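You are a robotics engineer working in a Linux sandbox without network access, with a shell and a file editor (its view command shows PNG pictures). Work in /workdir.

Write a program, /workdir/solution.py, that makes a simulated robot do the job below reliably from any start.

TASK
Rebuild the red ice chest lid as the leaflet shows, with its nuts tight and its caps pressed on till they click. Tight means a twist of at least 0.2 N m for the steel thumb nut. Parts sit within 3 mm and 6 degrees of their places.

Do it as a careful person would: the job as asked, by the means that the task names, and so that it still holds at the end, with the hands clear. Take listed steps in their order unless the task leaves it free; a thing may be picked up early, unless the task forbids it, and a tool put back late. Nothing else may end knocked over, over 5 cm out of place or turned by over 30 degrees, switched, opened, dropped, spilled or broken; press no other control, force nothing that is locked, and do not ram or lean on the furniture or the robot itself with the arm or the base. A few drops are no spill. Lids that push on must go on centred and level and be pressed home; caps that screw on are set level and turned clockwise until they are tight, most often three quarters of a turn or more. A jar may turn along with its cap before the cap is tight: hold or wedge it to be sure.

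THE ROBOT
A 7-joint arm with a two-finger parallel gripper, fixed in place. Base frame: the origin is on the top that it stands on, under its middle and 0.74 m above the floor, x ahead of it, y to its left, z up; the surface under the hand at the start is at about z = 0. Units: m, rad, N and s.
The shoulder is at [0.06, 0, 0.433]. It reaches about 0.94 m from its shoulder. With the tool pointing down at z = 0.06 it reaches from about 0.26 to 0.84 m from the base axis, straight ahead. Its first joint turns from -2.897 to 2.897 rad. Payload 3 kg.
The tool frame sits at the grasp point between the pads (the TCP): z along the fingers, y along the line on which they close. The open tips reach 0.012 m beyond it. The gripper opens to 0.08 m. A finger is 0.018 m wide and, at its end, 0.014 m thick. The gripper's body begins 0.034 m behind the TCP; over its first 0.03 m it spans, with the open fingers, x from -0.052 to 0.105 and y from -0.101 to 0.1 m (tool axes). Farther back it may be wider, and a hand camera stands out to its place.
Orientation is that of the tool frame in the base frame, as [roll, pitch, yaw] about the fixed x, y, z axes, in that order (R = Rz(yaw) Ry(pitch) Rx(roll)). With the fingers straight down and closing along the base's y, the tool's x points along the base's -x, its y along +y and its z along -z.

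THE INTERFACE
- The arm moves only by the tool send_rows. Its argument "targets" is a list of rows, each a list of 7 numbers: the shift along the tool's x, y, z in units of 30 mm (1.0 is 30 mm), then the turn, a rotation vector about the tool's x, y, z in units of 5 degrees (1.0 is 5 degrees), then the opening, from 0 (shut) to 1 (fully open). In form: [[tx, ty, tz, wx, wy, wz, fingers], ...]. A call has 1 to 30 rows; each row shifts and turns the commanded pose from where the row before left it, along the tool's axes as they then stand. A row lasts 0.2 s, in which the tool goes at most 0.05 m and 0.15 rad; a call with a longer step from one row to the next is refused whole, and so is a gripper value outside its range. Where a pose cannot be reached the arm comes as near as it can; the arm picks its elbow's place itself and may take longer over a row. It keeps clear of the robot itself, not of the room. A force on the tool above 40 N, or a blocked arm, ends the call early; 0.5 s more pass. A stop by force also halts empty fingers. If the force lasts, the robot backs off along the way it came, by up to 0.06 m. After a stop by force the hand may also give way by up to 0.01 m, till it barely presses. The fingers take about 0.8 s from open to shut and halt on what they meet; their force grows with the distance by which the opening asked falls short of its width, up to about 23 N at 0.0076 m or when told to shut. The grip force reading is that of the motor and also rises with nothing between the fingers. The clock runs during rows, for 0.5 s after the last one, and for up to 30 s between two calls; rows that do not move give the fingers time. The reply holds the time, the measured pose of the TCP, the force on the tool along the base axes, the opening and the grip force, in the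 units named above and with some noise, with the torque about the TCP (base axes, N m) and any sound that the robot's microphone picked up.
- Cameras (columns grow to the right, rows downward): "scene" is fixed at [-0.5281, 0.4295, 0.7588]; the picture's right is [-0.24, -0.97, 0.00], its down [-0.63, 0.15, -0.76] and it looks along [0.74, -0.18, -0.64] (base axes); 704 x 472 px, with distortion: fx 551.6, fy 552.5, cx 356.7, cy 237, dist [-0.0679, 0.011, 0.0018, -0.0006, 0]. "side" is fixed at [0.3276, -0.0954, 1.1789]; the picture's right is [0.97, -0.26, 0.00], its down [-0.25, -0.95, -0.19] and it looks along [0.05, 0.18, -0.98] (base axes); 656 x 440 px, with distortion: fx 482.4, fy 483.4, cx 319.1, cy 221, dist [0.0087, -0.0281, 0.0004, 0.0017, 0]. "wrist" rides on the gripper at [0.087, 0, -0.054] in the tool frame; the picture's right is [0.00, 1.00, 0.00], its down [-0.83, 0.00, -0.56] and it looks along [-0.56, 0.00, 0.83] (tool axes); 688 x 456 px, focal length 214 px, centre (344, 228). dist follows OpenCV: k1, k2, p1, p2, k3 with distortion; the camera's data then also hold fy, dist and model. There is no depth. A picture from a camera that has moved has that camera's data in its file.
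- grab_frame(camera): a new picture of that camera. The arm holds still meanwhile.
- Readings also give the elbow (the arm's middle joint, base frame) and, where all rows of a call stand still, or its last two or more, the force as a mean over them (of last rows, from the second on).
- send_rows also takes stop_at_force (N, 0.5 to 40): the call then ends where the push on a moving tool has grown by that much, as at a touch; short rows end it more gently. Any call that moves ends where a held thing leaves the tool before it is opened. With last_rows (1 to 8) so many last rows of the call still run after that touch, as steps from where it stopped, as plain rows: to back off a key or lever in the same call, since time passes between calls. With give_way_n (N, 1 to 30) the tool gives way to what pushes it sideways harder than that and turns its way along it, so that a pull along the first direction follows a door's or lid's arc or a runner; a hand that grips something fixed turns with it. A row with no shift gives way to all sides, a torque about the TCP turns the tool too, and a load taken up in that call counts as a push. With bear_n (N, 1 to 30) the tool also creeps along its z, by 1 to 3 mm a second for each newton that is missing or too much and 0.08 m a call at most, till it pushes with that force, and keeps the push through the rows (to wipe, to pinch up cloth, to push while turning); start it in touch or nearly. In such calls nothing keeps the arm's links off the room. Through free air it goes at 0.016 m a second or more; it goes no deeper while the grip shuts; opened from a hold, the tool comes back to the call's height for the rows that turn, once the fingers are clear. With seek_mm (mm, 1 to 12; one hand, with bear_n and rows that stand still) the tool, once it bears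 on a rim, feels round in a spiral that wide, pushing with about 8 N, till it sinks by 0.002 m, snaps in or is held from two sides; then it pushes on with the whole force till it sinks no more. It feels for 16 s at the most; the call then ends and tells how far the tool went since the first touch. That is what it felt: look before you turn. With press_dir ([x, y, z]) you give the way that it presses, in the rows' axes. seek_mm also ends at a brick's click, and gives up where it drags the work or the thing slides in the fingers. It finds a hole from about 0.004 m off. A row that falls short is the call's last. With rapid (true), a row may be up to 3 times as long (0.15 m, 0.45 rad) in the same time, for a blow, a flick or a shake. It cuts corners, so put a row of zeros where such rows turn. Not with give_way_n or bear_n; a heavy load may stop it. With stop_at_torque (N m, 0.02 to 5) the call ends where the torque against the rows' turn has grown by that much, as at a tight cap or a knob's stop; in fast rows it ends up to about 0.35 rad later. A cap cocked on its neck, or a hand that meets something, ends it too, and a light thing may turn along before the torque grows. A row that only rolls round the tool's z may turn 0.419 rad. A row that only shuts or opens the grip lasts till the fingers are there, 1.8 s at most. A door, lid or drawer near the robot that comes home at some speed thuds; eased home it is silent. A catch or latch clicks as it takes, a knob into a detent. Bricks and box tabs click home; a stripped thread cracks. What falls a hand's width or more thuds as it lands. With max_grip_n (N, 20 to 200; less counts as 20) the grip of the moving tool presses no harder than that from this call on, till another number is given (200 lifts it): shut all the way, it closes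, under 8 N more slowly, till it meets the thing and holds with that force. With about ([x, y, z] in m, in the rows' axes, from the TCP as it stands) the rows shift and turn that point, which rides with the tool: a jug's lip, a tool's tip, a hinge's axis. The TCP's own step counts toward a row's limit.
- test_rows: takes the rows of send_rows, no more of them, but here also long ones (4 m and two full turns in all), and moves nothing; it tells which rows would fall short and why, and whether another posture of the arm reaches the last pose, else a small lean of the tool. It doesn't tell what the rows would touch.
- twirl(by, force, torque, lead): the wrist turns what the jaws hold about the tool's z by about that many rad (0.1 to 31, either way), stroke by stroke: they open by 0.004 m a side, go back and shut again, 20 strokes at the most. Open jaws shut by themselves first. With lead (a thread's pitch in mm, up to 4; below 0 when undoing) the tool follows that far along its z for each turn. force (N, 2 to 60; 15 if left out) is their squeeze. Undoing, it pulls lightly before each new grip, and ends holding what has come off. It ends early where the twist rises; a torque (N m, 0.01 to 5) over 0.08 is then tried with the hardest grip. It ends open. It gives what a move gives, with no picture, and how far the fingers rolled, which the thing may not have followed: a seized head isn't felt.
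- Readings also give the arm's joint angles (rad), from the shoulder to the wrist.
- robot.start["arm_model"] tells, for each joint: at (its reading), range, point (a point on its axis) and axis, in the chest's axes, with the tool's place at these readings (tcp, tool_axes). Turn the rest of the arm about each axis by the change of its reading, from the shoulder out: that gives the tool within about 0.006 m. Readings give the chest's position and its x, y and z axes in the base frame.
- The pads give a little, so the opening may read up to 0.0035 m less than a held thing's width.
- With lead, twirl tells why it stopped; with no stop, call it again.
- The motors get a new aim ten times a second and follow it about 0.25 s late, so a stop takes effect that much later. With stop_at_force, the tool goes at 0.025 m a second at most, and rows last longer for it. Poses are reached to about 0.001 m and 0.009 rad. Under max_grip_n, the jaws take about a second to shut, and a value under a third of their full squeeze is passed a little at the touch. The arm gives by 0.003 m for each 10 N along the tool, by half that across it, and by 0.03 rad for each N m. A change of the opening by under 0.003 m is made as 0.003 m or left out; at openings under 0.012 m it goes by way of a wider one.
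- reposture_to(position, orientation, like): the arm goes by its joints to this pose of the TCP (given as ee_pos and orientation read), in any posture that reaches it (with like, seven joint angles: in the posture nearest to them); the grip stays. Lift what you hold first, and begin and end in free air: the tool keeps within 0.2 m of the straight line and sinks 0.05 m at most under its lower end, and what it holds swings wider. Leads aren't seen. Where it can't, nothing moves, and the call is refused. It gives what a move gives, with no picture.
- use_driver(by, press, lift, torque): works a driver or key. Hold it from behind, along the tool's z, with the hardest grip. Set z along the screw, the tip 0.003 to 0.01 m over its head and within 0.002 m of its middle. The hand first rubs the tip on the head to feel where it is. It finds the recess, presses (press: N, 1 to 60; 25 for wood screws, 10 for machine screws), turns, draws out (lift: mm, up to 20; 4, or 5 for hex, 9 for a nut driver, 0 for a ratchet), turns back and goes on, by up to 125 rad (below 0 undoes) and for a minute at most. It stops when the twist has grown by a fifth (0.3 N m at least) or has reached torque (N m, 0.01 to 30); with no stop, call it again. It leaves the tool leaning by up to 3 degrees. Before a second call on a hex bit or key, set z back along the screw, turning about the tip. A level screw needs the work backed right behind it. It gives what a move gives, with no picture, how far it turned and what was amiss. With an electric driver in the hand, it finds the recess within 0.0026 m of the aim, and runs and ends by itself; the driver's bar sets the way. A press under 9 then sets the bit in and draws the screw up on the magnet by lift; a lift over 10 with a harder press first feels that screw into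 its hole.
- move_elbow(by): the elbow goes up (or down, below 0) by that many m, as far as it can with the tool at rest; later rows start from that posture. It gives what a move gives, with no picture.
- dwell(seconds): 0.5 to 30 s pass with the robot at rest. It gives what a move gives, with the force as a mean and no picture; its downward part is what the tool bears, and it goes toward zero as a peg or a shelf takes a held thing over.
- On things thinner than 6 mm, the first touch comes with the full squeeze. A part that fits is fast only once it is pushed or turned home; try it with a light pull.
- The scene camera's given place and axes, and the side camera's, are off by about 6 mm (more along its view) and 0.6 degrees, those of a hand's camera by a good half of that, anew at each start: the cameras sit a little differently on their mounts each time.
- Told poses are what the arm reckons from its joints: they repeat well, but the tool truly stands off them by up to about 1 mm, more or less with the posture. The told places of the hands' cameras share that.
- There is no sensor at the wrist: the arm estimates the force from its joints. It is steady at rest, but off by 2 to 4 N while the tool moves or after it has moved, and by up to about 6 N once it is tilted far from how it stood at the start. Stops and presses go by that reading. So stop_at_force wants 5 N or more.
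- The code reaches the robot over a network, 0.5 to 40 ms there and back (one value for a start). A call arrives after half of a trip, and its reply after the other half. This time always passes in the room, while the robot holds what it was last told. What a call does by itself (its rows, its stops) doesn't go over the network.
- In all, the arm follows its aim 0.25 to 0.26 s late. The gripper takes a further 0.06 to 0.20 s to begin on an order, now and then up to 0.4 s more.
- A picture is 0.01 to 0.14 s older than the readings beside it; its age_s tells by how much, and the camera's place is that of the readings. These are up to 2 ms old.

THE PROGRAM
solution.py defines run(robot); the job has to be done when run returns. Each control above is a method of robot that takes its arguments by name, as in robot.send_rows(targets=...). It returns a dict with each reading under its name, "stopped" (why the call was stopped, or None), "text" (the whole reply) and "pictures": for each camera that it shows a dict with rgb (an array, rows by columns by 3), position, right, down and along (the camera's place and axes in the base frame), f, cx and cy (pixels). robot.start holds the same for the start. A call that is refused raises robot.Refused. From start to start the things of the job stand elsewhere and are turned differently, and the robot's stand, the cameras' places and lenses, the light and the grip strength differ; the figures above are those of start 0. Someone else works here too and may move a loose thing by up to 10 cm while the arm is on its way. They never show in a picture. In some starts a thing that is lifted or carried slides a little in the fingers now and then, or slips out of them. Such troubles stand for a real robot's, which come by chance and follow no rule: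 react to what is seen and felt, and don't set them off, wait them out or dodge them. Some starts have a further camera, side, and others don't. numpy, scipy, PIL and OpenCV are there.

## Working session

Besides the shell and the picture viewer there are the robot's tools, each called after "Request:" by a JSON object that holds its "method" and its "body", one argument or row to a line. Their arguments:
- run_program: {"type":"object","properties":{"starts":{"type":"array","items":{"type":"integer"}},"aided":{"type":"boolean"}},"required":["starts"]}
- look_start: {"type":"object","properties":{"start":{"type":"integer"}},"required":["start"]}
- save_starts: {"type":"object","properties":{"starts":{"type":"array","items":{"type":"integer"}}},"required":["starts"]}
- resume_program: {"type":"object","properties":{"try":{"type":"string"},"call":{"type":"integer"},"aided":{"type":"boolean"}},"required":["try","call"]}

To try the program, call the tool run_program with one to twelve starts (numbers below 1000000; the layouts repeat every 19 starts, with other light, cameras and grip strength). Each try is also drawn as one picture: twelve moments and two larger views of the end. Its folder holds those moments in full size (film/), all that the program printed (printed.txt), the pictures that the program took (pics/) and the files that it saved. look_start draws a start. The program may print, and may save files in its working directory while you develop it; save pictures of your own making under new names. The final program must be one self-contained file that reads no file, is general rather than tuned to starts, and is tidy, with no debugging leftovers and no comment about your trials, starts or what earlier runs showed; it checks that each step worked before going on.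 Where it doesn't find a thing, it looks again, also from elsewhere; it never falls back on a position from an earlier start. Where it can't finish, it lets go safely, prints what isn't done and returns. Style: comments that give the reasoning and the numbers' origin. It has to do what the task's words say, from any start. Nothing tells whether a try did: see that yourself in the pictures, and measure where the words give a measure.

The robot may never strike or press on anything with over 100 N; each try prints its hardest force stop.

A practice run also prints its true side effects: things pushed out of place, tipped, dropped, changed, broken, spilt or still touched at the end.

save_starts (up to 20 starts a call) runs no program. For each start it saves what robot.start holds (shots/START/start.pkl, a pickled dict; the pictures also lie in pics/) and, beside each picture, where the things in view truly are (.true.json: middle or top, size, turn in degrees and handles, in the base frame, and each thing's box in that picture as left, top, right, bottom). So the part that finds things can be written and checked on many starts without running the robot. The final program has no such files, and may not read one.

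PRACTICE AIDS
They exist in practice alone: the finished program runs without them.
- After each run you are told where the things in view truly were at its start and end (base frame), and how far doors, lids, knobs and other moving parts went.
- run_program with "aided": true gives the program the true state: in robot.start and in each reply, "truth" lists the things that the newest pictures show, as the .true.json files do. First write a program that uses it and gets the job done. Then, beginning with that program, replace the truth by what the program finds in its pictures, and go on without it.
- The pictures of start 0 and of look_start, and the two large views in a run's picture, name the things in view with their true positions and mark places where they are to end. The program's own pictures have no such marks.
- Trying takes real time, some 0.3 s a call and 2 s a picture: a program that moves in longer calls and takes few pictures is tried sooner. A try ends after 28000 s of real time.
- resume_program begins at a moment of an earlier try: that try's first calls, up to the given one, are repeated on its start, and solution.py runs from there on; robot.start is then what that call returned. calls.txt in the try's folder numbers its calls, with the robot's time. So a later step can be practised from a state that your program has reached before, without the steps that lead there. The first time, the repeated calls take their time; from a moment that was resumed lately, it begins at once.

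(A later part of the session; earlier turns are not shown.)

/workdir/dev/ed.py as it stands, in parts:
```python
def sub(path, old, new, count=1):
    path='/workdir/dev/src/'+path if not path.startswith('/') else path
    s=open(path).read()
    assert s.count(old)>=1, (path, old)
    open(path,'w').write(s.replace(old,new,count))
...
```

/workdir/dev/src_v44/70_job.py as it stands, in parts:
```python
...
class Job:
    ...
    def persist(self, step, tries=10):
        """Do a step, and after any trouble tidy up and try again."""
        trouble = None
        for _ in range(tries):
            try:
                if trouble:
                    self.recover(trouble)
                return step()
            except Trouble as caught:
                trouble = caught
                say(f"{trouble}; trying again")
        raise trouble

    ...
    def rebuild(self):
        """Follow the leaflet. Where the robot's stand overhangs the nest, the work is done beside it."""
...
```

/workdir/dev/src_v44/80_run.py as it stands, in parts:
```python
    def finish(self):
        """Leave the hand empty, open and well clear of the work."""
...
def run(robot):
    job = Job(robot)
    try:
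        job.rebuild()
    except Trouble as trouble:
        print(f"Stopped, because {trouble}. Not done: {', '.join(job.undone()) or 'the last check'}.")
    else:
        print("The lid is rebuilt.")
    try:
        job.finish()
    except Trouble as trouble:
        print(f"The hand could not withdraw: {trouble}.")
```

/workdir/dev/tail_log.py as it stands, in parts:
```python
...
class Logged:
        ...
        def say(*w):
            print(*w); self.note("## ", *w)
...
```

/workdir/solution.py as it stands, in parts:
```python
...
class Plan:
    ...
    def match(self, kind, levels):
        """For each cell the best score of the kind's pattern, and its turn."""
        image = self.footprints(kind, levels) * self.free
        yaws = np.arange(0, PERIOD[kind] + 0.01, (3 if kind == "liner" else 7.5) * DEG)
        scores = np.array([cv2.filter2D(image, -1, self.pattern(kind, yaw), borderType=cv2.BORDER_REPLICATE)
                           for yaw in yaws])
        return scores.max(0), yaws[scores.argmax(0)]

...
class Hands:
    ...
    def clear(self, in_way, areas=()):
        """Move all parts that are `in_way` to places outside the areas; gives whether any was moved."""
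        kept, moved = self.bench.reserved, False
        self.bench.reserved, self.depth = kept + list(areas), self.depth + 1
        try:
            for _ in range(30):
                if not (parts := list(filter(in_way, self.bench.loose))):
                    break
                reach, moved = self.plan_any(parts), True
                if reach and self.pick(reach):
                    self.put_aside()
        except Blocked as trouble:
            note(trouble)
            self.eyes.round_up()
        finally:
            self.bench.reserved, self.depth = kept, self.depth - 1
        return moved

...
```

```bash
cd /workdir/dev; cat src/00_head.py src/10_geometry.py; sed -n 200,409p src/20_robot.py
```

```text
"""Rebuild the ice chest lid in the order of its leaflet."""
from contextlib import suppress
from dataclasses import dataclass
from functools import cache, cached_property
from itertools import product

import cv2
import numpy as np
from scipy.ndimage import binary_erosion, binary_fill_holes, gaussian_filter1d
from scipy.optimize import least_squares
from scipy.spatial.transform import Rotation

MM = 0.001
DEG = np.pi / 180


class Trouble(Exception):
    """A step did not work; whoever asked for it may try in another way."""


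class Missing(Trouble):
    """A part is not at the place (a pose) where it was thought to be."""

    def __init__(self, message, place):
        super().__init__(message)
        self.place = place


class Blocked(Missing):
    """The hand has no way to get at a part."""


def note(*words):  #DEV
    pass  #DEV


def say(*words):
    print(*words)


# ---------------------------------------------------------------------------
# Geometry. Poses are 4 x 4 matrices, in the base frame unless named otherwise.
# ---------------------------------------------------------------------------

def shift(x=0.0, y=0.0, z=0.0):
    pose = np.eye(4)
    pose[:3, 3] = x, y, z
    return pose


def turn(x=0.0, y=0.0, z=0.0):
    """The turn with this rotation vector."""
    pose = np.eye(4)
    pose[:3, :3] = cv2.Rodrigues(np.array([x, y, z], float))[0]
    return pose


def level(x, y, yaw, z=0.0):
    return shift(x, y, z) @ turn(z=yaw)


def nudge(six):
    """A small change of pose from three shifts and a rotation vector."""
    return shift(*six[:3]) @ turn(*six[3:6])


def inverse(pose):
    return np.linalg.inv(pose)


def carry(pose, points):
    """Points (n x 3) as one pose or a stack of poses places them."""
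    return np.asarray(points, float) @ np.swapaxes(pose[..., :3, :3], -1, -2) + pose[..., None, :3, 3]


def heading(pose):
    return np.arctan2(pose[1, 0], pose[0, 0])


def wrap(angle, period=2 * np.pi):
    return (angle + period / 2) % period - period / 2


def apart(a, b):
    """Distance between two poses as seen from above."""
    return np.linalg.norm(a[:2, 3] - b[:2, 3])


def differ(a, b):
    """How far two poses differ; a turn counts by the way that it makes 0.1 m from its axis."""
    change = inverse(a) @ b
    return np.linalg.norm(change[:3, 3]) + 0.1 * Rotation.from_matrix(change[:3, :3]).magnitude()


def unit(vectors):
    return vectors / (np.linalg.norm(vectors, axis=-1, keepdims=True) + 1e-12)


def lattice(*axes):
    return np.array(list(product(*axes)), float)


class Box:
    """A block from corner `low` to corner `high` in a frame, grown on all sides by `pad`."""

    def __init__(self, low, high, frame=np.eye(4), pad=0.0):
        low, high = np.array(low, float), np.array(high, float)
        self.frame = frame @ shift(*(low + high) / 2)
        self.half, self.pad = (high - low) / 2, pad

    def local(self, points):
        return (points - self.frame[:3, 3]) @ self.frame[:3, :3]

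    def corners(self):
        return carry(self.frame, lattice((-1, 1), (-1, 1), (-1, 1)) * (self.half + self.pad))

    def distance(self, points):
        x, y, z = np.moveaxis(np.abs(self.local(points)) - self.half, -1, 0)
        outside = np.sqrt(np.maximum(x, 0) ** 2 + np.maximum(y, 0) ** 2 + np.maximum(z, 0) ** 2)
        return outside + np.minimum(np.maximum(np.maximum(x, y), z), 0) - self.pad

    def hides(self, eye, points):
        """Whether the block lies between the eye and each point."""
        start = self.local(eye)
        way = self.local(points) - start
        way = np.where(np.abs(way) < 1e-9, 1e-9, way)
        half = self.half + self.pad
        a, b = (-half - start) / way, (half - start) / way
        enter, leave = np.minimum(a, b).max(-1), np.maximum(a, b).min(-1)
        return (enter < leave) & (leave > 0) & (enter < 1)


def clearance(boxes, centres, radii, far=0.025):
    """The least gap, up to `far`, between the boxes and each set of spheres (centres: sets x spheres x 3).

    To save time the spheres are bunched by the dozen, and bunches that lie far off are skipped.
    """
    bunches = np.minimum(np.arange(-(-len(radii) // 12) * 12), len(radii) - 1).reshape(-1, 12)
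    centres = centres[..., bunches, :]
    radii, middles = np.broadcast_to(radii[bunches], centres.shape[:-1]), centres.mean(-2)
    spans = (np.linalg.norm(centres - middles[..., None, :], axis=-1) + radii).max(-1)
    gaps = np.full(spans.shape, far)
    if gaps.size:
        heart = middles.reshape(-1, 3).mean(0)
        extent = (np.linalg.norm(middles - heart, axis=-1) + spans).max()
        for box in [box for box in boxes if box.distance(heart) < extent + far]:
            near = box.distance(middles) - spans < gaps
            gaps[near] = np.minimum(gaps[near], (box.distance(centres[near]) - radii[near]).min(-1))
    return gaps.min(-1)

            swing, wrist = np.abs(q[:, 2]), np.abs(q[:, 4])
            price = (0.3 * swing + 0.3 * wrist + 4 * np.maximum(0, 0.2 - room) + 0.05 * np.abs(q - self.joints).sum(1)
                     + 3 * np.maximum(0, swing - 0.9) + 2 * ((wrist > 1.7) & (q[:, 5] < -0.12)))
            for i, posture, amount in zip(owner, q, price):
                if amount < cost[i]:
                    best[i], cost[i] = posture, amount
        for pose in self.vain:
            cost[free] += [3 * any(differ(pose, ways[i, k]) < 0.02 for k in (0, -1)) for i in free]
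        return best, cost

    def way_in(self, ends, opening, boxes, load, height, prices=0.0):
        """The cheapest way down to one of the tool poses `ends` from `height` above it, or None.

        It leads straight down if it can. Under the stand's plate it has a level leg from the side,
        on which a long load may also have to swing round.
        """
        ends = np.array(ends)
        costs = self.postures(ends[:, None], opening, boxes)[1] + prices
        usable = [k for k in np.argsort(costs) if np.isfinite(costs[k])]
        legs = [(far, (0,)) for far in (0, 0.04, 0.08, 0.13, 0.2)]
        if np.ptp(load[:, :3], axis=0).max() > 0.2:
            legs += [(far, (-70, -35, 35, 70)) for far in (0.02, 0.06)]
        for far, swings in legs if usable else ():
            # The leg's heights clear the table, the cleats, small parts, the foam or the studs.
            moves = [(far * np.cos(angle), far * np.sin(angle), low * MM, swing * DEG) for angle, low, swing in
                     product(np.arange(0, 360, 30) * DEG, (5, 14, 22, 35, 46), swings)] if far else [(0, 0, height, 0)]
            options = list(product(usable[:3] if far else usable, moves))
            corners = np.array([((x, y, height, swing), (x, y, low, swing), (0, 0, low, 0), (0, 0, 0, 0))
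                                for _, (x, y, low, swing) in options])
            steps = np.linspace(corners[:, :-1], corners[:, 1:], 6, endpoint=False, axis=2).reshape(-1, 18, 4)
            poses = np.repeat(ends[[k for k, _ in options], None], 19, 1)
            poses[:, :18, :3, 3] += steps[..., :3]
            spins = Rotation.from_rotvec(steps.reshape(-1, 4)[:, 3:] * (0, 0, 1)).as_matrix().reshape(-1, 18, 3, 3)
            poses[:, :18, :3, :3] = spins @ poses[:, :18, :3, :3]
            gaps = self.hand_gap(poses[:, 0], opening, boxes, load) - 6 * MM
            for up in (0.025, 0.05):   # its upper end must not lie under the plate
                gaps[gaps > 0] *= self.hand_gap(shift(z=up) @ poses[gaps > 0, 0], opening, [], load) > 2 * MM
            for k in (12, 6, 9, 3, 11, 10, 8, 7, 5, 4) if far else ():
                gaps[gaps > 0] = np.minimum(gaps[gaps > 0], self.hand_gap(poses[gaps > 0, k], opening, boxes, load))
            free = gaps > 0
            free[free] = self.hand_gap(poses[free, 13:], opening, [], load, table=False).min(1, initial=1) > 0
            order = sorted(np.flatnonzero(free), key=lambda i: -gaps[i])[:30]
            if order:
                postures, totals = self.postures(poses[order][:, (0, 6, 12, 15, 18)], opening, boxes)
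                totals += 4 * far + 100 * np.maximum(0, 4 * MM - gaps[order])
                totals += np.broadcast_to(prices, len(ends))[[options[i][0] for i in order]]
                best = totals.argmin()
                if np.isfinite(totals[best]):
                    corners = (0, 6, 12, 18) if far else (0, 18)
                    return Way(totals[best], poses[order[best], corners], postures[best], options[order[best]][0])
        return None

    def rolling_room(self, q, opening, boxes):
        """How far the last joint can turn back and forth from a posture, in steps of 10 degrees."""
        room = []
        for way in (-1, 1):
            turned = q + way * np.arange(1, 31)[:, None] * np.eye(7)[6] * 10 * DEG
            free = (turned[:, 6] > self.kinematics.low[6] + 0.05) & (turned[:, 6] < self.kinematics.high[6] - 0.05)
            free &= self.hand_gap(self.kinematics.forward(turned)[0], opening, boxes) > 0
            room.append(int(np.argmin(np.append(free, False))))
        return room

    def route(self, goal, margin):
        """Postures that lead to the goal posture by straight joint moves, `margin` off everything; or None."""
        boxes, start = self.obstacles(), self.joints
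        ends = np.array([start, goal])
        slack = self.gap(ends, self.opening, boxes, self.load) - 2 * MM

        def free(a, b):
            """The margin shrinks near an end that is itself closer to something."""
            q = np.linspace(a, b, 3 + int(np.abs(b - a).max() / 0.03))
            poses = self.kinematics.forward(q)[0]
            away = np.abs(q[:, None] - ends).max(-1)
            needed = np.minimum(margin, (slack + 0.02 * away).min(1))
            sinks = min(poses[0, 2, 3], poses[-1, 2, 3]) - poses[:, 2, 3].min()
            return sinks < 0.04 and all((self.gap(q[k::4], self.opening, boxes, self.load) >= needed[k::4]).all()
                                        for k in (2, 0, 1, 3) if k < len(q))

        if free(start, goal):
            return [goal]
        # Otherwise go by postures above and beside the two ends, the nearest that will do.
        moves = [(0, 0, up) for up in (0.03, 0.07, 0.12, 0.2, 0.3)]
        moves += [(far * np.cos(angle), far * np.sin(angle), up) for far, up, angle in
                  product((0.08, 0.18), (0.02, 0.07, 0.18), np.arange(0, 360, 60) * DEG)]
        moves.sort(key=lambda move: np.hypot(*move[:2]) + move[2])

        def onward(path):
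            pose = self.kinematics.forward(path[-1][None])[0][0]
            found, good = self.kinematics.solve(np.array([shift(*move) @ pose for move in moves]),
                                                np.tile(path[-1], (len(moves), 1)), 20)
            good &= self.gap(found, self.opening, boxes, self.load) > margin
            return [path + [stop] for stop in found[good] if free(path[-1], stop)]

        sides = [[[end]] + onward([end]) for end in ends]
        for side in sides:   # out of a narrow place it takes two moves
            if 1 < len(side) < 8:
                side += onward(side[-1]) + onward(side[len(side) // 2])
        for i, j in sorted(product(*map(range, map(len, sides))), key=sum)[1:400]:
            if free(sides[0][i][-1], sides[1][j][-1]):
                return sides[0][i][1:] + sides[1][j][::-1]
        # Last, by an upright posture 0.45 m out and 0.4 m up, where the hand can turn freely.
        for share in (0.5, 0.0, 1.0):
            middle = start + (goal - start) * share
            middle = np.array([middle[0] + middle[2], -0.25, 0, 2.4, 0, 1.0, middle[6] + 0.7 * middle[4]])
            middle = np.clip(middle, self.kinematics.low + 0.1, self.kinematics.high - 0.1)
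            out, back = (next((path for path in side if free(path[-1], middle)), None) for side in sides)
            if out and back:
                return out[1:] + [middle] + back[::-1]
        return None

    # -- moving --

    def reposture(self, goal, q):
        stopped = self.call("reposture_to", position=goal[:3, 3].tolist(), like=q.tolist(),
                            orientation=Rotation.from_matrix(goal[:3, :3]).as_euler("xyz").tolist())
        self.aim = self.pose if stopped else goal
        return stopped

    def leg(self, goal, q):
        """One straight joint move.

        reposture_to swings the tool at up to 0.4 m/s, which is too brisk with a part in the hand, and
        it is refused close to the robot's stand. Rows then trace the same arc, at 0.1 m/s with a load.
        """
        if not len(self.load):
            with suppress(Trouble):
                return self.reposture(goal, q)
        arc = np.linspace(self.joints, q, 2 + int(np.abs(q - self.joints).max() / 0.2))[1:-1]
        stopped = self.move(*self.kinematics.forward(arc)[0], goal, step=0.02 if len(self.load) else 0.04)
        if stopped:
            return self.reposture(goal, q) if stopped == OUT_OF_REACH else stopped
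        # Rows leave the elbow to the robot. Small steps bring it to its place and keep the tool still.
        with suppress(Trouble):
            for like in np.linspace(self.joints, q, 1 + int(np.abs(q - self.joints).max() / 0.25))[1:]:
                stopped = stopped or self.reposture(goal, like)
        return stopped

    def travel(self, pose, posture):
        """Go to a pose in free air."""
        try:
            steps, last = [], self.joints
            if not (stops := self.route(posture, 15 * MM) or self.route(posture, 6 * MM)):
                raise Trouble("there is no free way for the arm")
            for stop in stops:
                # Short legs keep the tool near the straight line, as reposture_to demands.
                legs = 1 + int(np.abs(stop - last)[:4].max() / 1.1)
                steps += list(np.linspace(last, stop, legs + 1)[1:])
                last = stop
            for q, goal in zip(steps, [*self.kinematics.forward(np.array(steps))[0][:-1], pose]):
                if stopped := self.leg(goal, q):
                    raise Trouble(f"the arm was stopped on its way: {stopped}")
        except Trouble:
            if not self.dropped:
                self.vain.append(pose)
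            raise

    def row(self, start, goal):
        change = inverse(start) @ goal
        twist = Rotation.from_matrix(change[:3, :3]).as_rotvec()
        return [*(change[:3, 3] / 0.03).tolist(), *(twist / (5 * DEG)).tolist(), self.fingers / WIDE]

    def send(self, poses, **options):
        """Send one row for each pose; gives the reason if the tool did not get to the last."""
        for first in range(0, len(poses), 30):
            some = poses[first:first + 30]
            stopped = self.call("send_rows", targets=list(map(self.row, [self.aim] + some, some)), **options)
            if self.told("row's line"):   # after a touch, the commanded pose is as far along as the tool got
                way = unit(some[-1][:3, 3] - self.aim[:3, 3])
                self.aim = shift(*way * (way @ (self.pose[:3, 3] - self.aim[:3, 3]))) @ self.aim
            elif stopped or self.told(OUT_OF_REACH):
                self.aim = self.pose
                stopped = stopped or (OUT_OF_REACH if differ(self.pose, some[-1]) > 2 * MM else None)
            else:
                self.aim = some[-1]
            if stopped:
                return stopped
        return None

    def move(self, *goals, step=0.025, **options):
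        """Go straight through the poses, `step` m and 0.12 rad a row at most."""
        poses = []
        for start, goal in zip((self.aim,) + goals, goals):
            way = goal[:3, 3] - start[:3, 3]
            twist = Rotation.from_matrix(start[:3, :3].T @ goal[:3, :3]).as_rotvec()
            count = 1 + int(max(np.linalg.norm(way) / step, np.linalg.norm(twist) / 0.12))
            poses += [shift(*way * share) @ start @ turn(*twist * share) for share in np.arange(1, count + 1) / count]
        return self.send(poses, **options)

    def rolling(self, start, angle):
        """Poses that roll the tool about its z; rows that do nothing else may turn 0.419 rad each."""
        count = 1 + int(abs(angle) / 0.4)
        return [start @ turn(z=angle * k / count) for k in range(1, count + 1)]

    def roll(self, angle, sink=0.0, **options):
        """Go `sink` along the fingers, then roll."""
        start = self.aim @ shift(z=sink)
        return self.send([start] * bool(sink) + self.rolling(start, angle), **options)

    def can_roll(self, angle):
        poses = self.rolling(self.aim, angle)
        rows = list(map(self.row, [self.aim] + poses, poses))
        return "every row is in reach" in self.robot.test_rows(targets=rows)["text"]

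    def set_fingers(self, opening, **options):
        self.fingers = float(np.clip(opening, 0, WIDE))
        for _ in range(2):   # a stop by force halts the fingers, but makes the hand give way
            if not self.call("send_rows", targets=[[0] * 6 + [self.fingers / WIDE]], **options):
                break
            self.aim = self.pose
```

```bash
cd /workdir/dev; sed -n 1,60p src/30_shapes.py; sed -n 95,276p src/40_vision.py; sed -n 268,292p src/50_bench.py
```

```text
# ---------------------------------------------------------------------------
# The things of the job. Sizes are measured in the hand camera's pictures.
# ---------------------------------------------------------------------------

def oblong(left, right, near, far):
    return np.array([(left, near), (right, near), (right, far), (left, far)], float)


def centred(width, length, x=0.0):
    return oblong(x - width / 2, x + width / 2, -length / 2, length / 2)


def circle(radius, x=0.0, y=0.0, sides=24):
    """A polygon whose sides touch the circle."""
    angles = np.arange(sides) * 2 * np.pi / sides
    return np.c_[np.cos(angles), np.sin(angles)] * radius / np.cos(np.pi / sides) + (x, y)


def along_outline(outline, z, spacing, corner=0.0):
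    """Rows of (point, tangent, outward normal) along a counter-clockwise outline, and their sides."""
    rows, sides = [], []
    for side, (a, b) in enumerate(zip(outline, np.roll(outline, -1, 0))):
        length, (tx, ty) = np.linalg.norm(b - a) - 2 * corner, unit(b - a)
        count = max(1, round(length / spacing))
        for place in corner + (np.arange(count) + 0.5) / count * length:
            rows.append([(a[0] + tx * place, a[1] + ty * place, z), (tx, ty, 0), (ty, -tx, 0)])
            sides.append(side)
    return np.array(rows), np.array(sides)


class Solid:
    """A convex outline drawn out from z = low to z = high in a frame."""

    def __init__(self, outline, low, high, frame=np.eye(4), spacing=2 * MM):
        count, up = len(outline), np.array([0, 0, 1.0])
        way = unit(np.roll(outline, -1, 0) - outline)
        normals = np.vstack([np.c_[way[:, 1], -way[:, 0], np.zeros(count)], -up, up])
        offsets = np.r_[(normals[:count, :2] * outline).sum(1), -low, high]
        rows, faces, creases = [], [], []
        for z, lid in ((low, count), (high, count + 1)):
            rim, sides = along_outline(outline, z, spacing)
            rows += list(rim)
            faces += [(side, lid) for side in sides]
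            creases += [True] * len(rim)
        # Upright edges count only where they bound the picture: a drum has no others.
        steps = max(1, round((high - low) / spacing))
        for side, z in product(range(count), low + (np.arange(steps) + 0.5) / steps * (high - low)):
            before = (side - 1) % count
            rows.append([(*outline[side], z), up, unit(normals[side] + normals[before])])
            faces.append((before, side))
            creases.append(False)
        self.rows, self.faces, self.creases = np.array(rows) @ frame[:3, :3].T, np.array(faces), np.array(creases)
        self.rows[:, 0] += frame[:3, 3]
        self.normals = normals @ frame[:3, :3].T
        self.offsets = offsets + self.normals @ frame[:3, 3]
        self.corners = carry(frame, [(*corner, z) for corner in outline for z in (low, high)])

    def box(self, pose=np.eye(4), pad=0.0):
        return Box(self.corners.min(0), self.corners.max(0), pose, pad)

    @cached_property
    def tones(self):
        return np.log(cv2.GaussianBlur(self.rgb, (0, 0), 0.7) + 3)

    @property
    def redness(self):
        """About 0.7 on the wooden table, lit or shaded, and 0.1 on the parts."""
        return self.tones[..., 0] - self.tones[..., 1]

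    @property
    def blueness(self):
        return self.tones[..., 2] - self.tones[..., 0]


class EdgeFit:
    """Moves a pose until the edges of a shape lie on edges in the pictures.

    `edges(view, pose)` gives rows of (point, tangent, outward normal) in the thing's own frame.
    `spread` tells for each of the six ways to move (about `pivot`) how far off the pose may be.
    With `bright`, the thing is known to be brighter than what lies outward of its edges.
    The tool stands up to 1 mm off its told pose, so each of several views may slip a little.
    """

    STEP = 0.25  # pixels between the samples across an edge
    PLAY = 1.0   # pixels by which a view typically slips: 0.7 mm at 0.15 m

    def __init__(self, views, edges, pose, spread, bright=False, pivot=None):
        self.views, self.edges, self.bright = views, edges, bright
        self.free = np.flatnonzero(spread)
        self.spread = np.array(spread, float)[self.free]
        self.pivot = pose if pivot is None else pivot
        self.rest = inverse(self.pivot) @ pose
        self.change = np.zeros(len(self.free))   # in units of the spread
        self.play, self.slips = self.PLAY * (len(views) > 1), np.zeros((len(views), 2))   # in units of the play
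        self.count, self.support = 0, 0.0   # how many edge points were found, and what share of them
        self.clarity = 0.0                  # that share with faint edges counting less, and all sides alike
        self.matches = []
        self.search()
        for _ in range(3):
            self.refine()
        self.pose = self.moved(self.change)

    def moved(self, change):
        six = np.zeros(6)
        six[self.free] = change * self.spread
        return self.pivot @ nudge(six) @ self.rest

    def linearise(self, view):
        """Edge points, their pixels and normals there, and how the free moves shift them."""
        pose = self.moved(self.change)
        rows = self.edges(view, pose)
        points = rows[:, 0]
        pixels = view.project(carry(pose, points))
        along, outward = (view.project(carry(pose, points + rows[:, k] * 0.2 * MM)) - pixels for k in (1, 2))
        normals = unit(along[:, ::-1] * (1, -1))
        normals *= np.where((normals * outward).sum(1) < 0, -1, 1)[:, None]
        shifts = [((view.project(carry(self.moved(self.change + 0.01 * way), points)) - pixels) * normals).sum(1)
                  for way in np.eye(len(self.free))]
        return points, pixels, normals, np.stack(shifts, 1) / 0.01

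    def strengths(self, view, pixels, normals, reach):
        """How clear an edge is (0 to 1) at each offset, up to `reach` pixels, along each normal."""
        offsets = np.arange(-reach - 2, reach + 2.01, self.STEP)
        line = pixels[:, None] + offsets[:, None] * normals[:, None]
        along = (normals[:, ::-1] * (1, -1))[:, None]
        profile = sum(sample(view.rgb, line + k * along) for k in (-1.5, -0.5, 0.5, 1.5)) / 4
        slope = gaussian_filter1d(profile, 0.6 / self.STEP, axis=1, order=1) / self.STEP
        slope = np.maximum(-slope[..., 1], 0) * 1.7 if self.bright else np.linalg.norm(slope, axis=-1)
        cut = int(2 / self.STEP)
        # Grain and wood texture give 2 to 4 grey levels a pixel, a part's outline 10 and more.
        return (slope / (slope + 10))[:, cut:-cut]

    def search(self):
        """Try a grid over the three freest moves, then one over each slip, so that the fit starts on the right edges."""
        found = [(k, view, *self.linearise(view)[1:]) for k, view in enumerate(self.views)]
        found = [item for item in found if len(item[2])]
        if not found:
            return
        effect = np.percentile(np.abs(np.vstack([item[4] for item in found])), 90, axis=0)
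        counts = np.where(effect >= np.sort(effect)[-3:][0], np.clip(np.ceil(effect), 1, 10), 0).astype(int)
        grid = lattice(*[np.arange(-count, count + 1) / max(count, 1) for count in counts])
        blur, reach = max(0.5, (effect / np.maximum(counts, 1))[counts > 0].max() / 2), int(min(effect.sum() + 3, 60))
        strengths = {k: gaussian_filter1d(self.strengths(view, pixels, normals, reach), blur / self.STEP, axis=1)
                     for k, view, pixels, normals, _ in found}

        def score(k, offsets):
            index = np.rint((offsets + reach) / self.STEP).astype(int).clip(0, strengths[k].shape[1] - 1)
            return strengths[k][np.arange(offsets.shape[1]), index].sum(1)

        def best(options, scores):
            return options[np.argmax(scores * (1 - 0.02 * (options ** 2).sum(1)))]

        self.change = best(grid, sum(score(k, grid @ shifts.T) for k, *_, shifts in found))
        slips = lattice(*[np.arange(-2, 2.1, 0.5)] * 2)
        for k, *_, normals, shifts in found if self.play else ():
            self.slips[k] = best(slips, score(k, shifts @ self.change + self.play * slips @ normals.T))

    def refine(self, reach=2):
        """Match each point with the clearest edge near it and solve for the least robust error."""
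        self.matches, parts = [], []
        for k, view in enumerate(self.views):
            points, pixels, normals, shifts = self.linearise(view)
            if not len(points):
                continue
            pixels = pixels + self.play * self.slips[k]
            strength = self.strengths(view, pixels, normals, reach)
            peak, rows = strength[:, 1:-1].argmax(1) + 1, np.arange(len(points))
            before, best, after = (strength[rows, peak + side] for side in (-1, 0, 1))
            weight = np.where((best >= before) & (best >= after) & (best > 0.2), best, 0)
            between = np.clip(0.5 * (before - after) / np.minimum(before - 2 * best + after, -1e-9), -1, 1)
            offsets = (peak + between) * self.STEP - reach
            sides = 8 * k + np.rint(np.arctan2(*normals.T) / (45 * DEG)).astype(int) % 8
            parts.append((np.c_[shifts, np.kron(np.eye(len(self.views))[k], self.play * normals)], offsets, weight, sides))
            good = weight > 0
            self.matches.append((view, points[good], (pixels + offsets[:, None] * normals)[good], normals[good]))
        if not parts:
            self.count, self.support, self.clarity = 0, 0.0, 0.0
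            return
        shifts, offsets, weight, sides = (np.concatenate(column) for column in zip(*parts))
        state = np.append(self.change, self.slips)
        step = np.zeros(len(state))
        for _ in range(6):
            trust = weight / (1 + ((offsets - shifts @ step) / 0.6) ** 2)
            normal = shifts.T @ (shifts * trust[:, None]) + np.eye(len(step))
            step = np.linalg.solve(normal, shifts.T @ (trust * offsets) - state)
        self.change, slips = np.split(state + step, [len(self.free)])
        self.slips = slips.reshape(-1, 2)
        found = np.clip(weight / 0.2 - 1, 0, 1) * (np.abs(offsets - shifts @ step) < 0.8)
        self.count, self.support = np.count_nonzero(found), np.mean(found > 0)
        self.clarity = np.mean([found[sides == side].mean() for side in np.unique(sides)])


def calibrate(matches, mount, shell):
    """The hand camera's true place on its mount, and the shell's pose, from matched edges.

    Views from several sides part the two; the deck's known height fixes the scale.
    """
    def errors(x):
        moved, pose = nudge(x[:6] * MM), shell @ level(*x[6:] * MM)
        misses = [((view.project(carry(pose, points), view.told @ moved) - pixels) * normals).sum(1)
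                  for view, points, pixels, normals in matches]
        return np.concatenate(misses + [x[:3] / 8, x[3:6] / 12])  # twice the mount's stated errors

    first = np.r_[mount[:3, 3], Rotation.from_matrix(mount[:3, :3]).as_rotvec(), 0, 0, 0] / MM
    x = least_squares(errors, first, loss="soft_l1", f_scale=0.3, diff_step=None, max_nfev=25).x
    return nudge(x[:6] * MM), shell @ level(*x[6:] * MM)


def contrast(image):
    """Local contrast, clipped so that no one bright thing outweighs a pattern."""
    return np.clip(image - cv2.GaussianBlur(image, (0, 0), 5), -0.15, 0.15)


def shell_guesses(views, cell=4 * MM):
    """Likely poses of the shell, the best first: its pale deck and darker pockets seen from above."""
    xs = np.arange(-0.9, 0.9, cell)
    ground = np.stack([*np.meshgrid(xs, xs), np.full((len(xs),) * 2, DECK)], -1)
    maps = []
    for view in views:
        pixels = view.project(ground)
        seen = cv2.erode(sample(view.clear, pixels), np.ones((9, 9), np.uint8))
        maps.append(contrast(np.log(sample(view.rgb, pixels)[..., 1] + 4)) * seen)
    u, v = np.meshgrid(*[np.arange(-0.2, 0.2 + cell / 2, cell)] * 2)
    found = []
    for yaw in np.arange(0, 180, 3) * DEG:
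        x, y = np.abs(u * np.cos(yaw) + v * np.sin(yaw)), np.abs(v * np.cos(yaw) - u * np.sin(yaw))
        pattern = ((x < SHELL_SIZE[0]) & (y < SHELL_SIZE[1])).astype(np.float32)
        for middle, length in POCKETS:
            pattern[(np.abs(x - middle) < POCKET_WIDTH / 2) & (y < length / 2)] = 0.6
        pattern = contrast(pattern)
        score = sum(np.maximum(cv2.filter2D(image, -1, pattern), 0) for image in maps) / (pattern ** 2).sum()
        for _ in range(3):
            _, best, _, (column, row) = cv2.minMaxLoc(score)
            found.append((best, level(xs[column], xs[row], yaw)))
            cv2.circle(score, (column, row), 12, 0, -1)
    guesses = []
    for _, pose in sorted(found, key=lambda item: -item[0]):
        if all(apart(pose, other) > 0.05 for other in guesses):
            guesses.append(pose)
    return guesses



    # -- the shell --

    def find_shell(self):
        """Find the shell and give close views of it. Where the first pictures mislead, add some from high above."""
        pictures = self.arm.robot.start["pictures"]
        views = [View(picture, clear=past_hand(self.lens, WIDE) if camera == "wrist" else None)
                 for camera, picture in pictures.items()]
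        inward = np.append(AXIS + unit(self.arm.pose[:2, 3] - AXIS) * 0.33, 0.38)
        for again in range(3):
            for guess in shell_guesses(views)[:1 + again]:
                if close := self.study_shell(guess, views):
                    return close
            for yaw in np.arange(again * 45, 360, 90) * DEG:
                poses = np.array([shift(*inward) @ turn(z=yaw + more) @ DOWN for more in (0, 0.3, -0.3)])
                views += filter(None, [self.look(poses, np.ones(3))])
        raise Trouble("the lid shell was not found")

    def study_shell(self, guess, views):
        """Look at the shell from five sides, which also calibrates the camera's mount."""
        bench, matches, close, taken = self.bench, [], [], []
        bench.settle(guess, views, self.paleness)
        rims = np.concatenate([RIM] + POCKET_RIMS)[::4, 0]
        for distance in (0.26, 0.17, 0.15, 0.17, 0.15):
            view = self.look_anew((*bench.shell[:2, 3], DECK), carry(bench.shell, rims), distance, taken)
```

```bash
cd /workdir/dev; python3 - <<'EOF'
from ed import *
sub('00_head.py','from scipy.ndimage import binary_erosion, binary_fill_holes, gaussian_filter1d','from scipy.ndimage import binary_erosion, gaussian_filter1d')
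sub('00_head.py','''def note(*words):  #DEV
''','''SETBACKS = (Trouble, ValueError)   # a search that is left with nothing to choose from raises the latter


def note(*words):  #DEV
''')
sub('70_job.py','''            except Trouble as caught:
''','''            except SETBACKS as caught:
''')
sub('80_run.py','''        job.rebuild()
    except Trouble as trouble:''','''        job.rebuild()
    except SETBACKS as trouble:''')
sub('80_run.py','''        job.finish()
    except Trouble as trouble:''','''        job.finish()
    except SETBACKS as trouble:''')
EOF
cat > final.py <<'EOF'
"""Writes /workdir/solution.py from the sources, without the logging calls; lists unused names."""
import glob,re,ast,sys
s=''.join(open(f).read() for f in sorted(glob.glob('/workdir/dev/src/*.py')))
s=s.replace('def note(*words):  #DEV\n    pass  #DEV\n\n\n','').replace('def say(*words):\n    print(*words)\n\n\n','')
s=s.replace('except Blocked as trouble:\n            note(trouble)\n','except Blocked:\n')
s=''.join(l for l in s.splitlines(True) if not re.match(r'\s*note\(.*\)\s*$',l))
s=re.sub(r'\bsay\(','print(',s).rstrip('\n')+'\n'
assert 'note(' not in s and 'DEV' not in s
tree=ast.parse(s)
open(sys.argv[1] if len(sys.argv)>1 else '/workdir/solution.py','w').write(s)
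words=re.findall(r'\w+',s)
for n in ast.walk(tree):
    names=[]
    if isinstance(n,(ast.FunctionDef,ast.ClassDef)): names=[n.name]
    elif isinstance(n,ast.Name) and isinstance(n.ctx,ast.Store): names=[n.id]
    elif isinstance(n,ast.Attribute) and isinstance(n.ctx,ast.Store): names=[n.attr]
    elif isinstance(n,ast.alias): names=[n.asname or n.name]
    for x in names:
        if words.count(x)<2 and not x.startswith('__'): print('unused',x)
for f in ast.walk(tree):
    if isinstance(f,ast.FunctionDef):
        loads={n.id for n in ast.walk(f) if isinstance(n,ast.Name) and isinstance(n.ctx,ast.Load)}
        stores={n.id for n in ast.walk(f) if isinstance(n,ast.Name) and isinstance(n.ctx,ast.Store)}|{a.arg for a in f.args.args}
        for x in stores-loads-{'_','self'}: print('unused local',f.name,x)
print(len(s.splitlines()),'lines; longest',max(map(len,s.splitlines())),'; over 125:',sum(len(l)>125 for l in s.splitlines()))
EOF
python3 final.py /tmp/bare.py; cd /workdir; bash dev/build.sh dev/tail_log.py dev/tail_run.py; grep -c "tail_resume\|_plain" solution.py
```

```text
2906 lines; longest 135 ; over 125: 7
0
```

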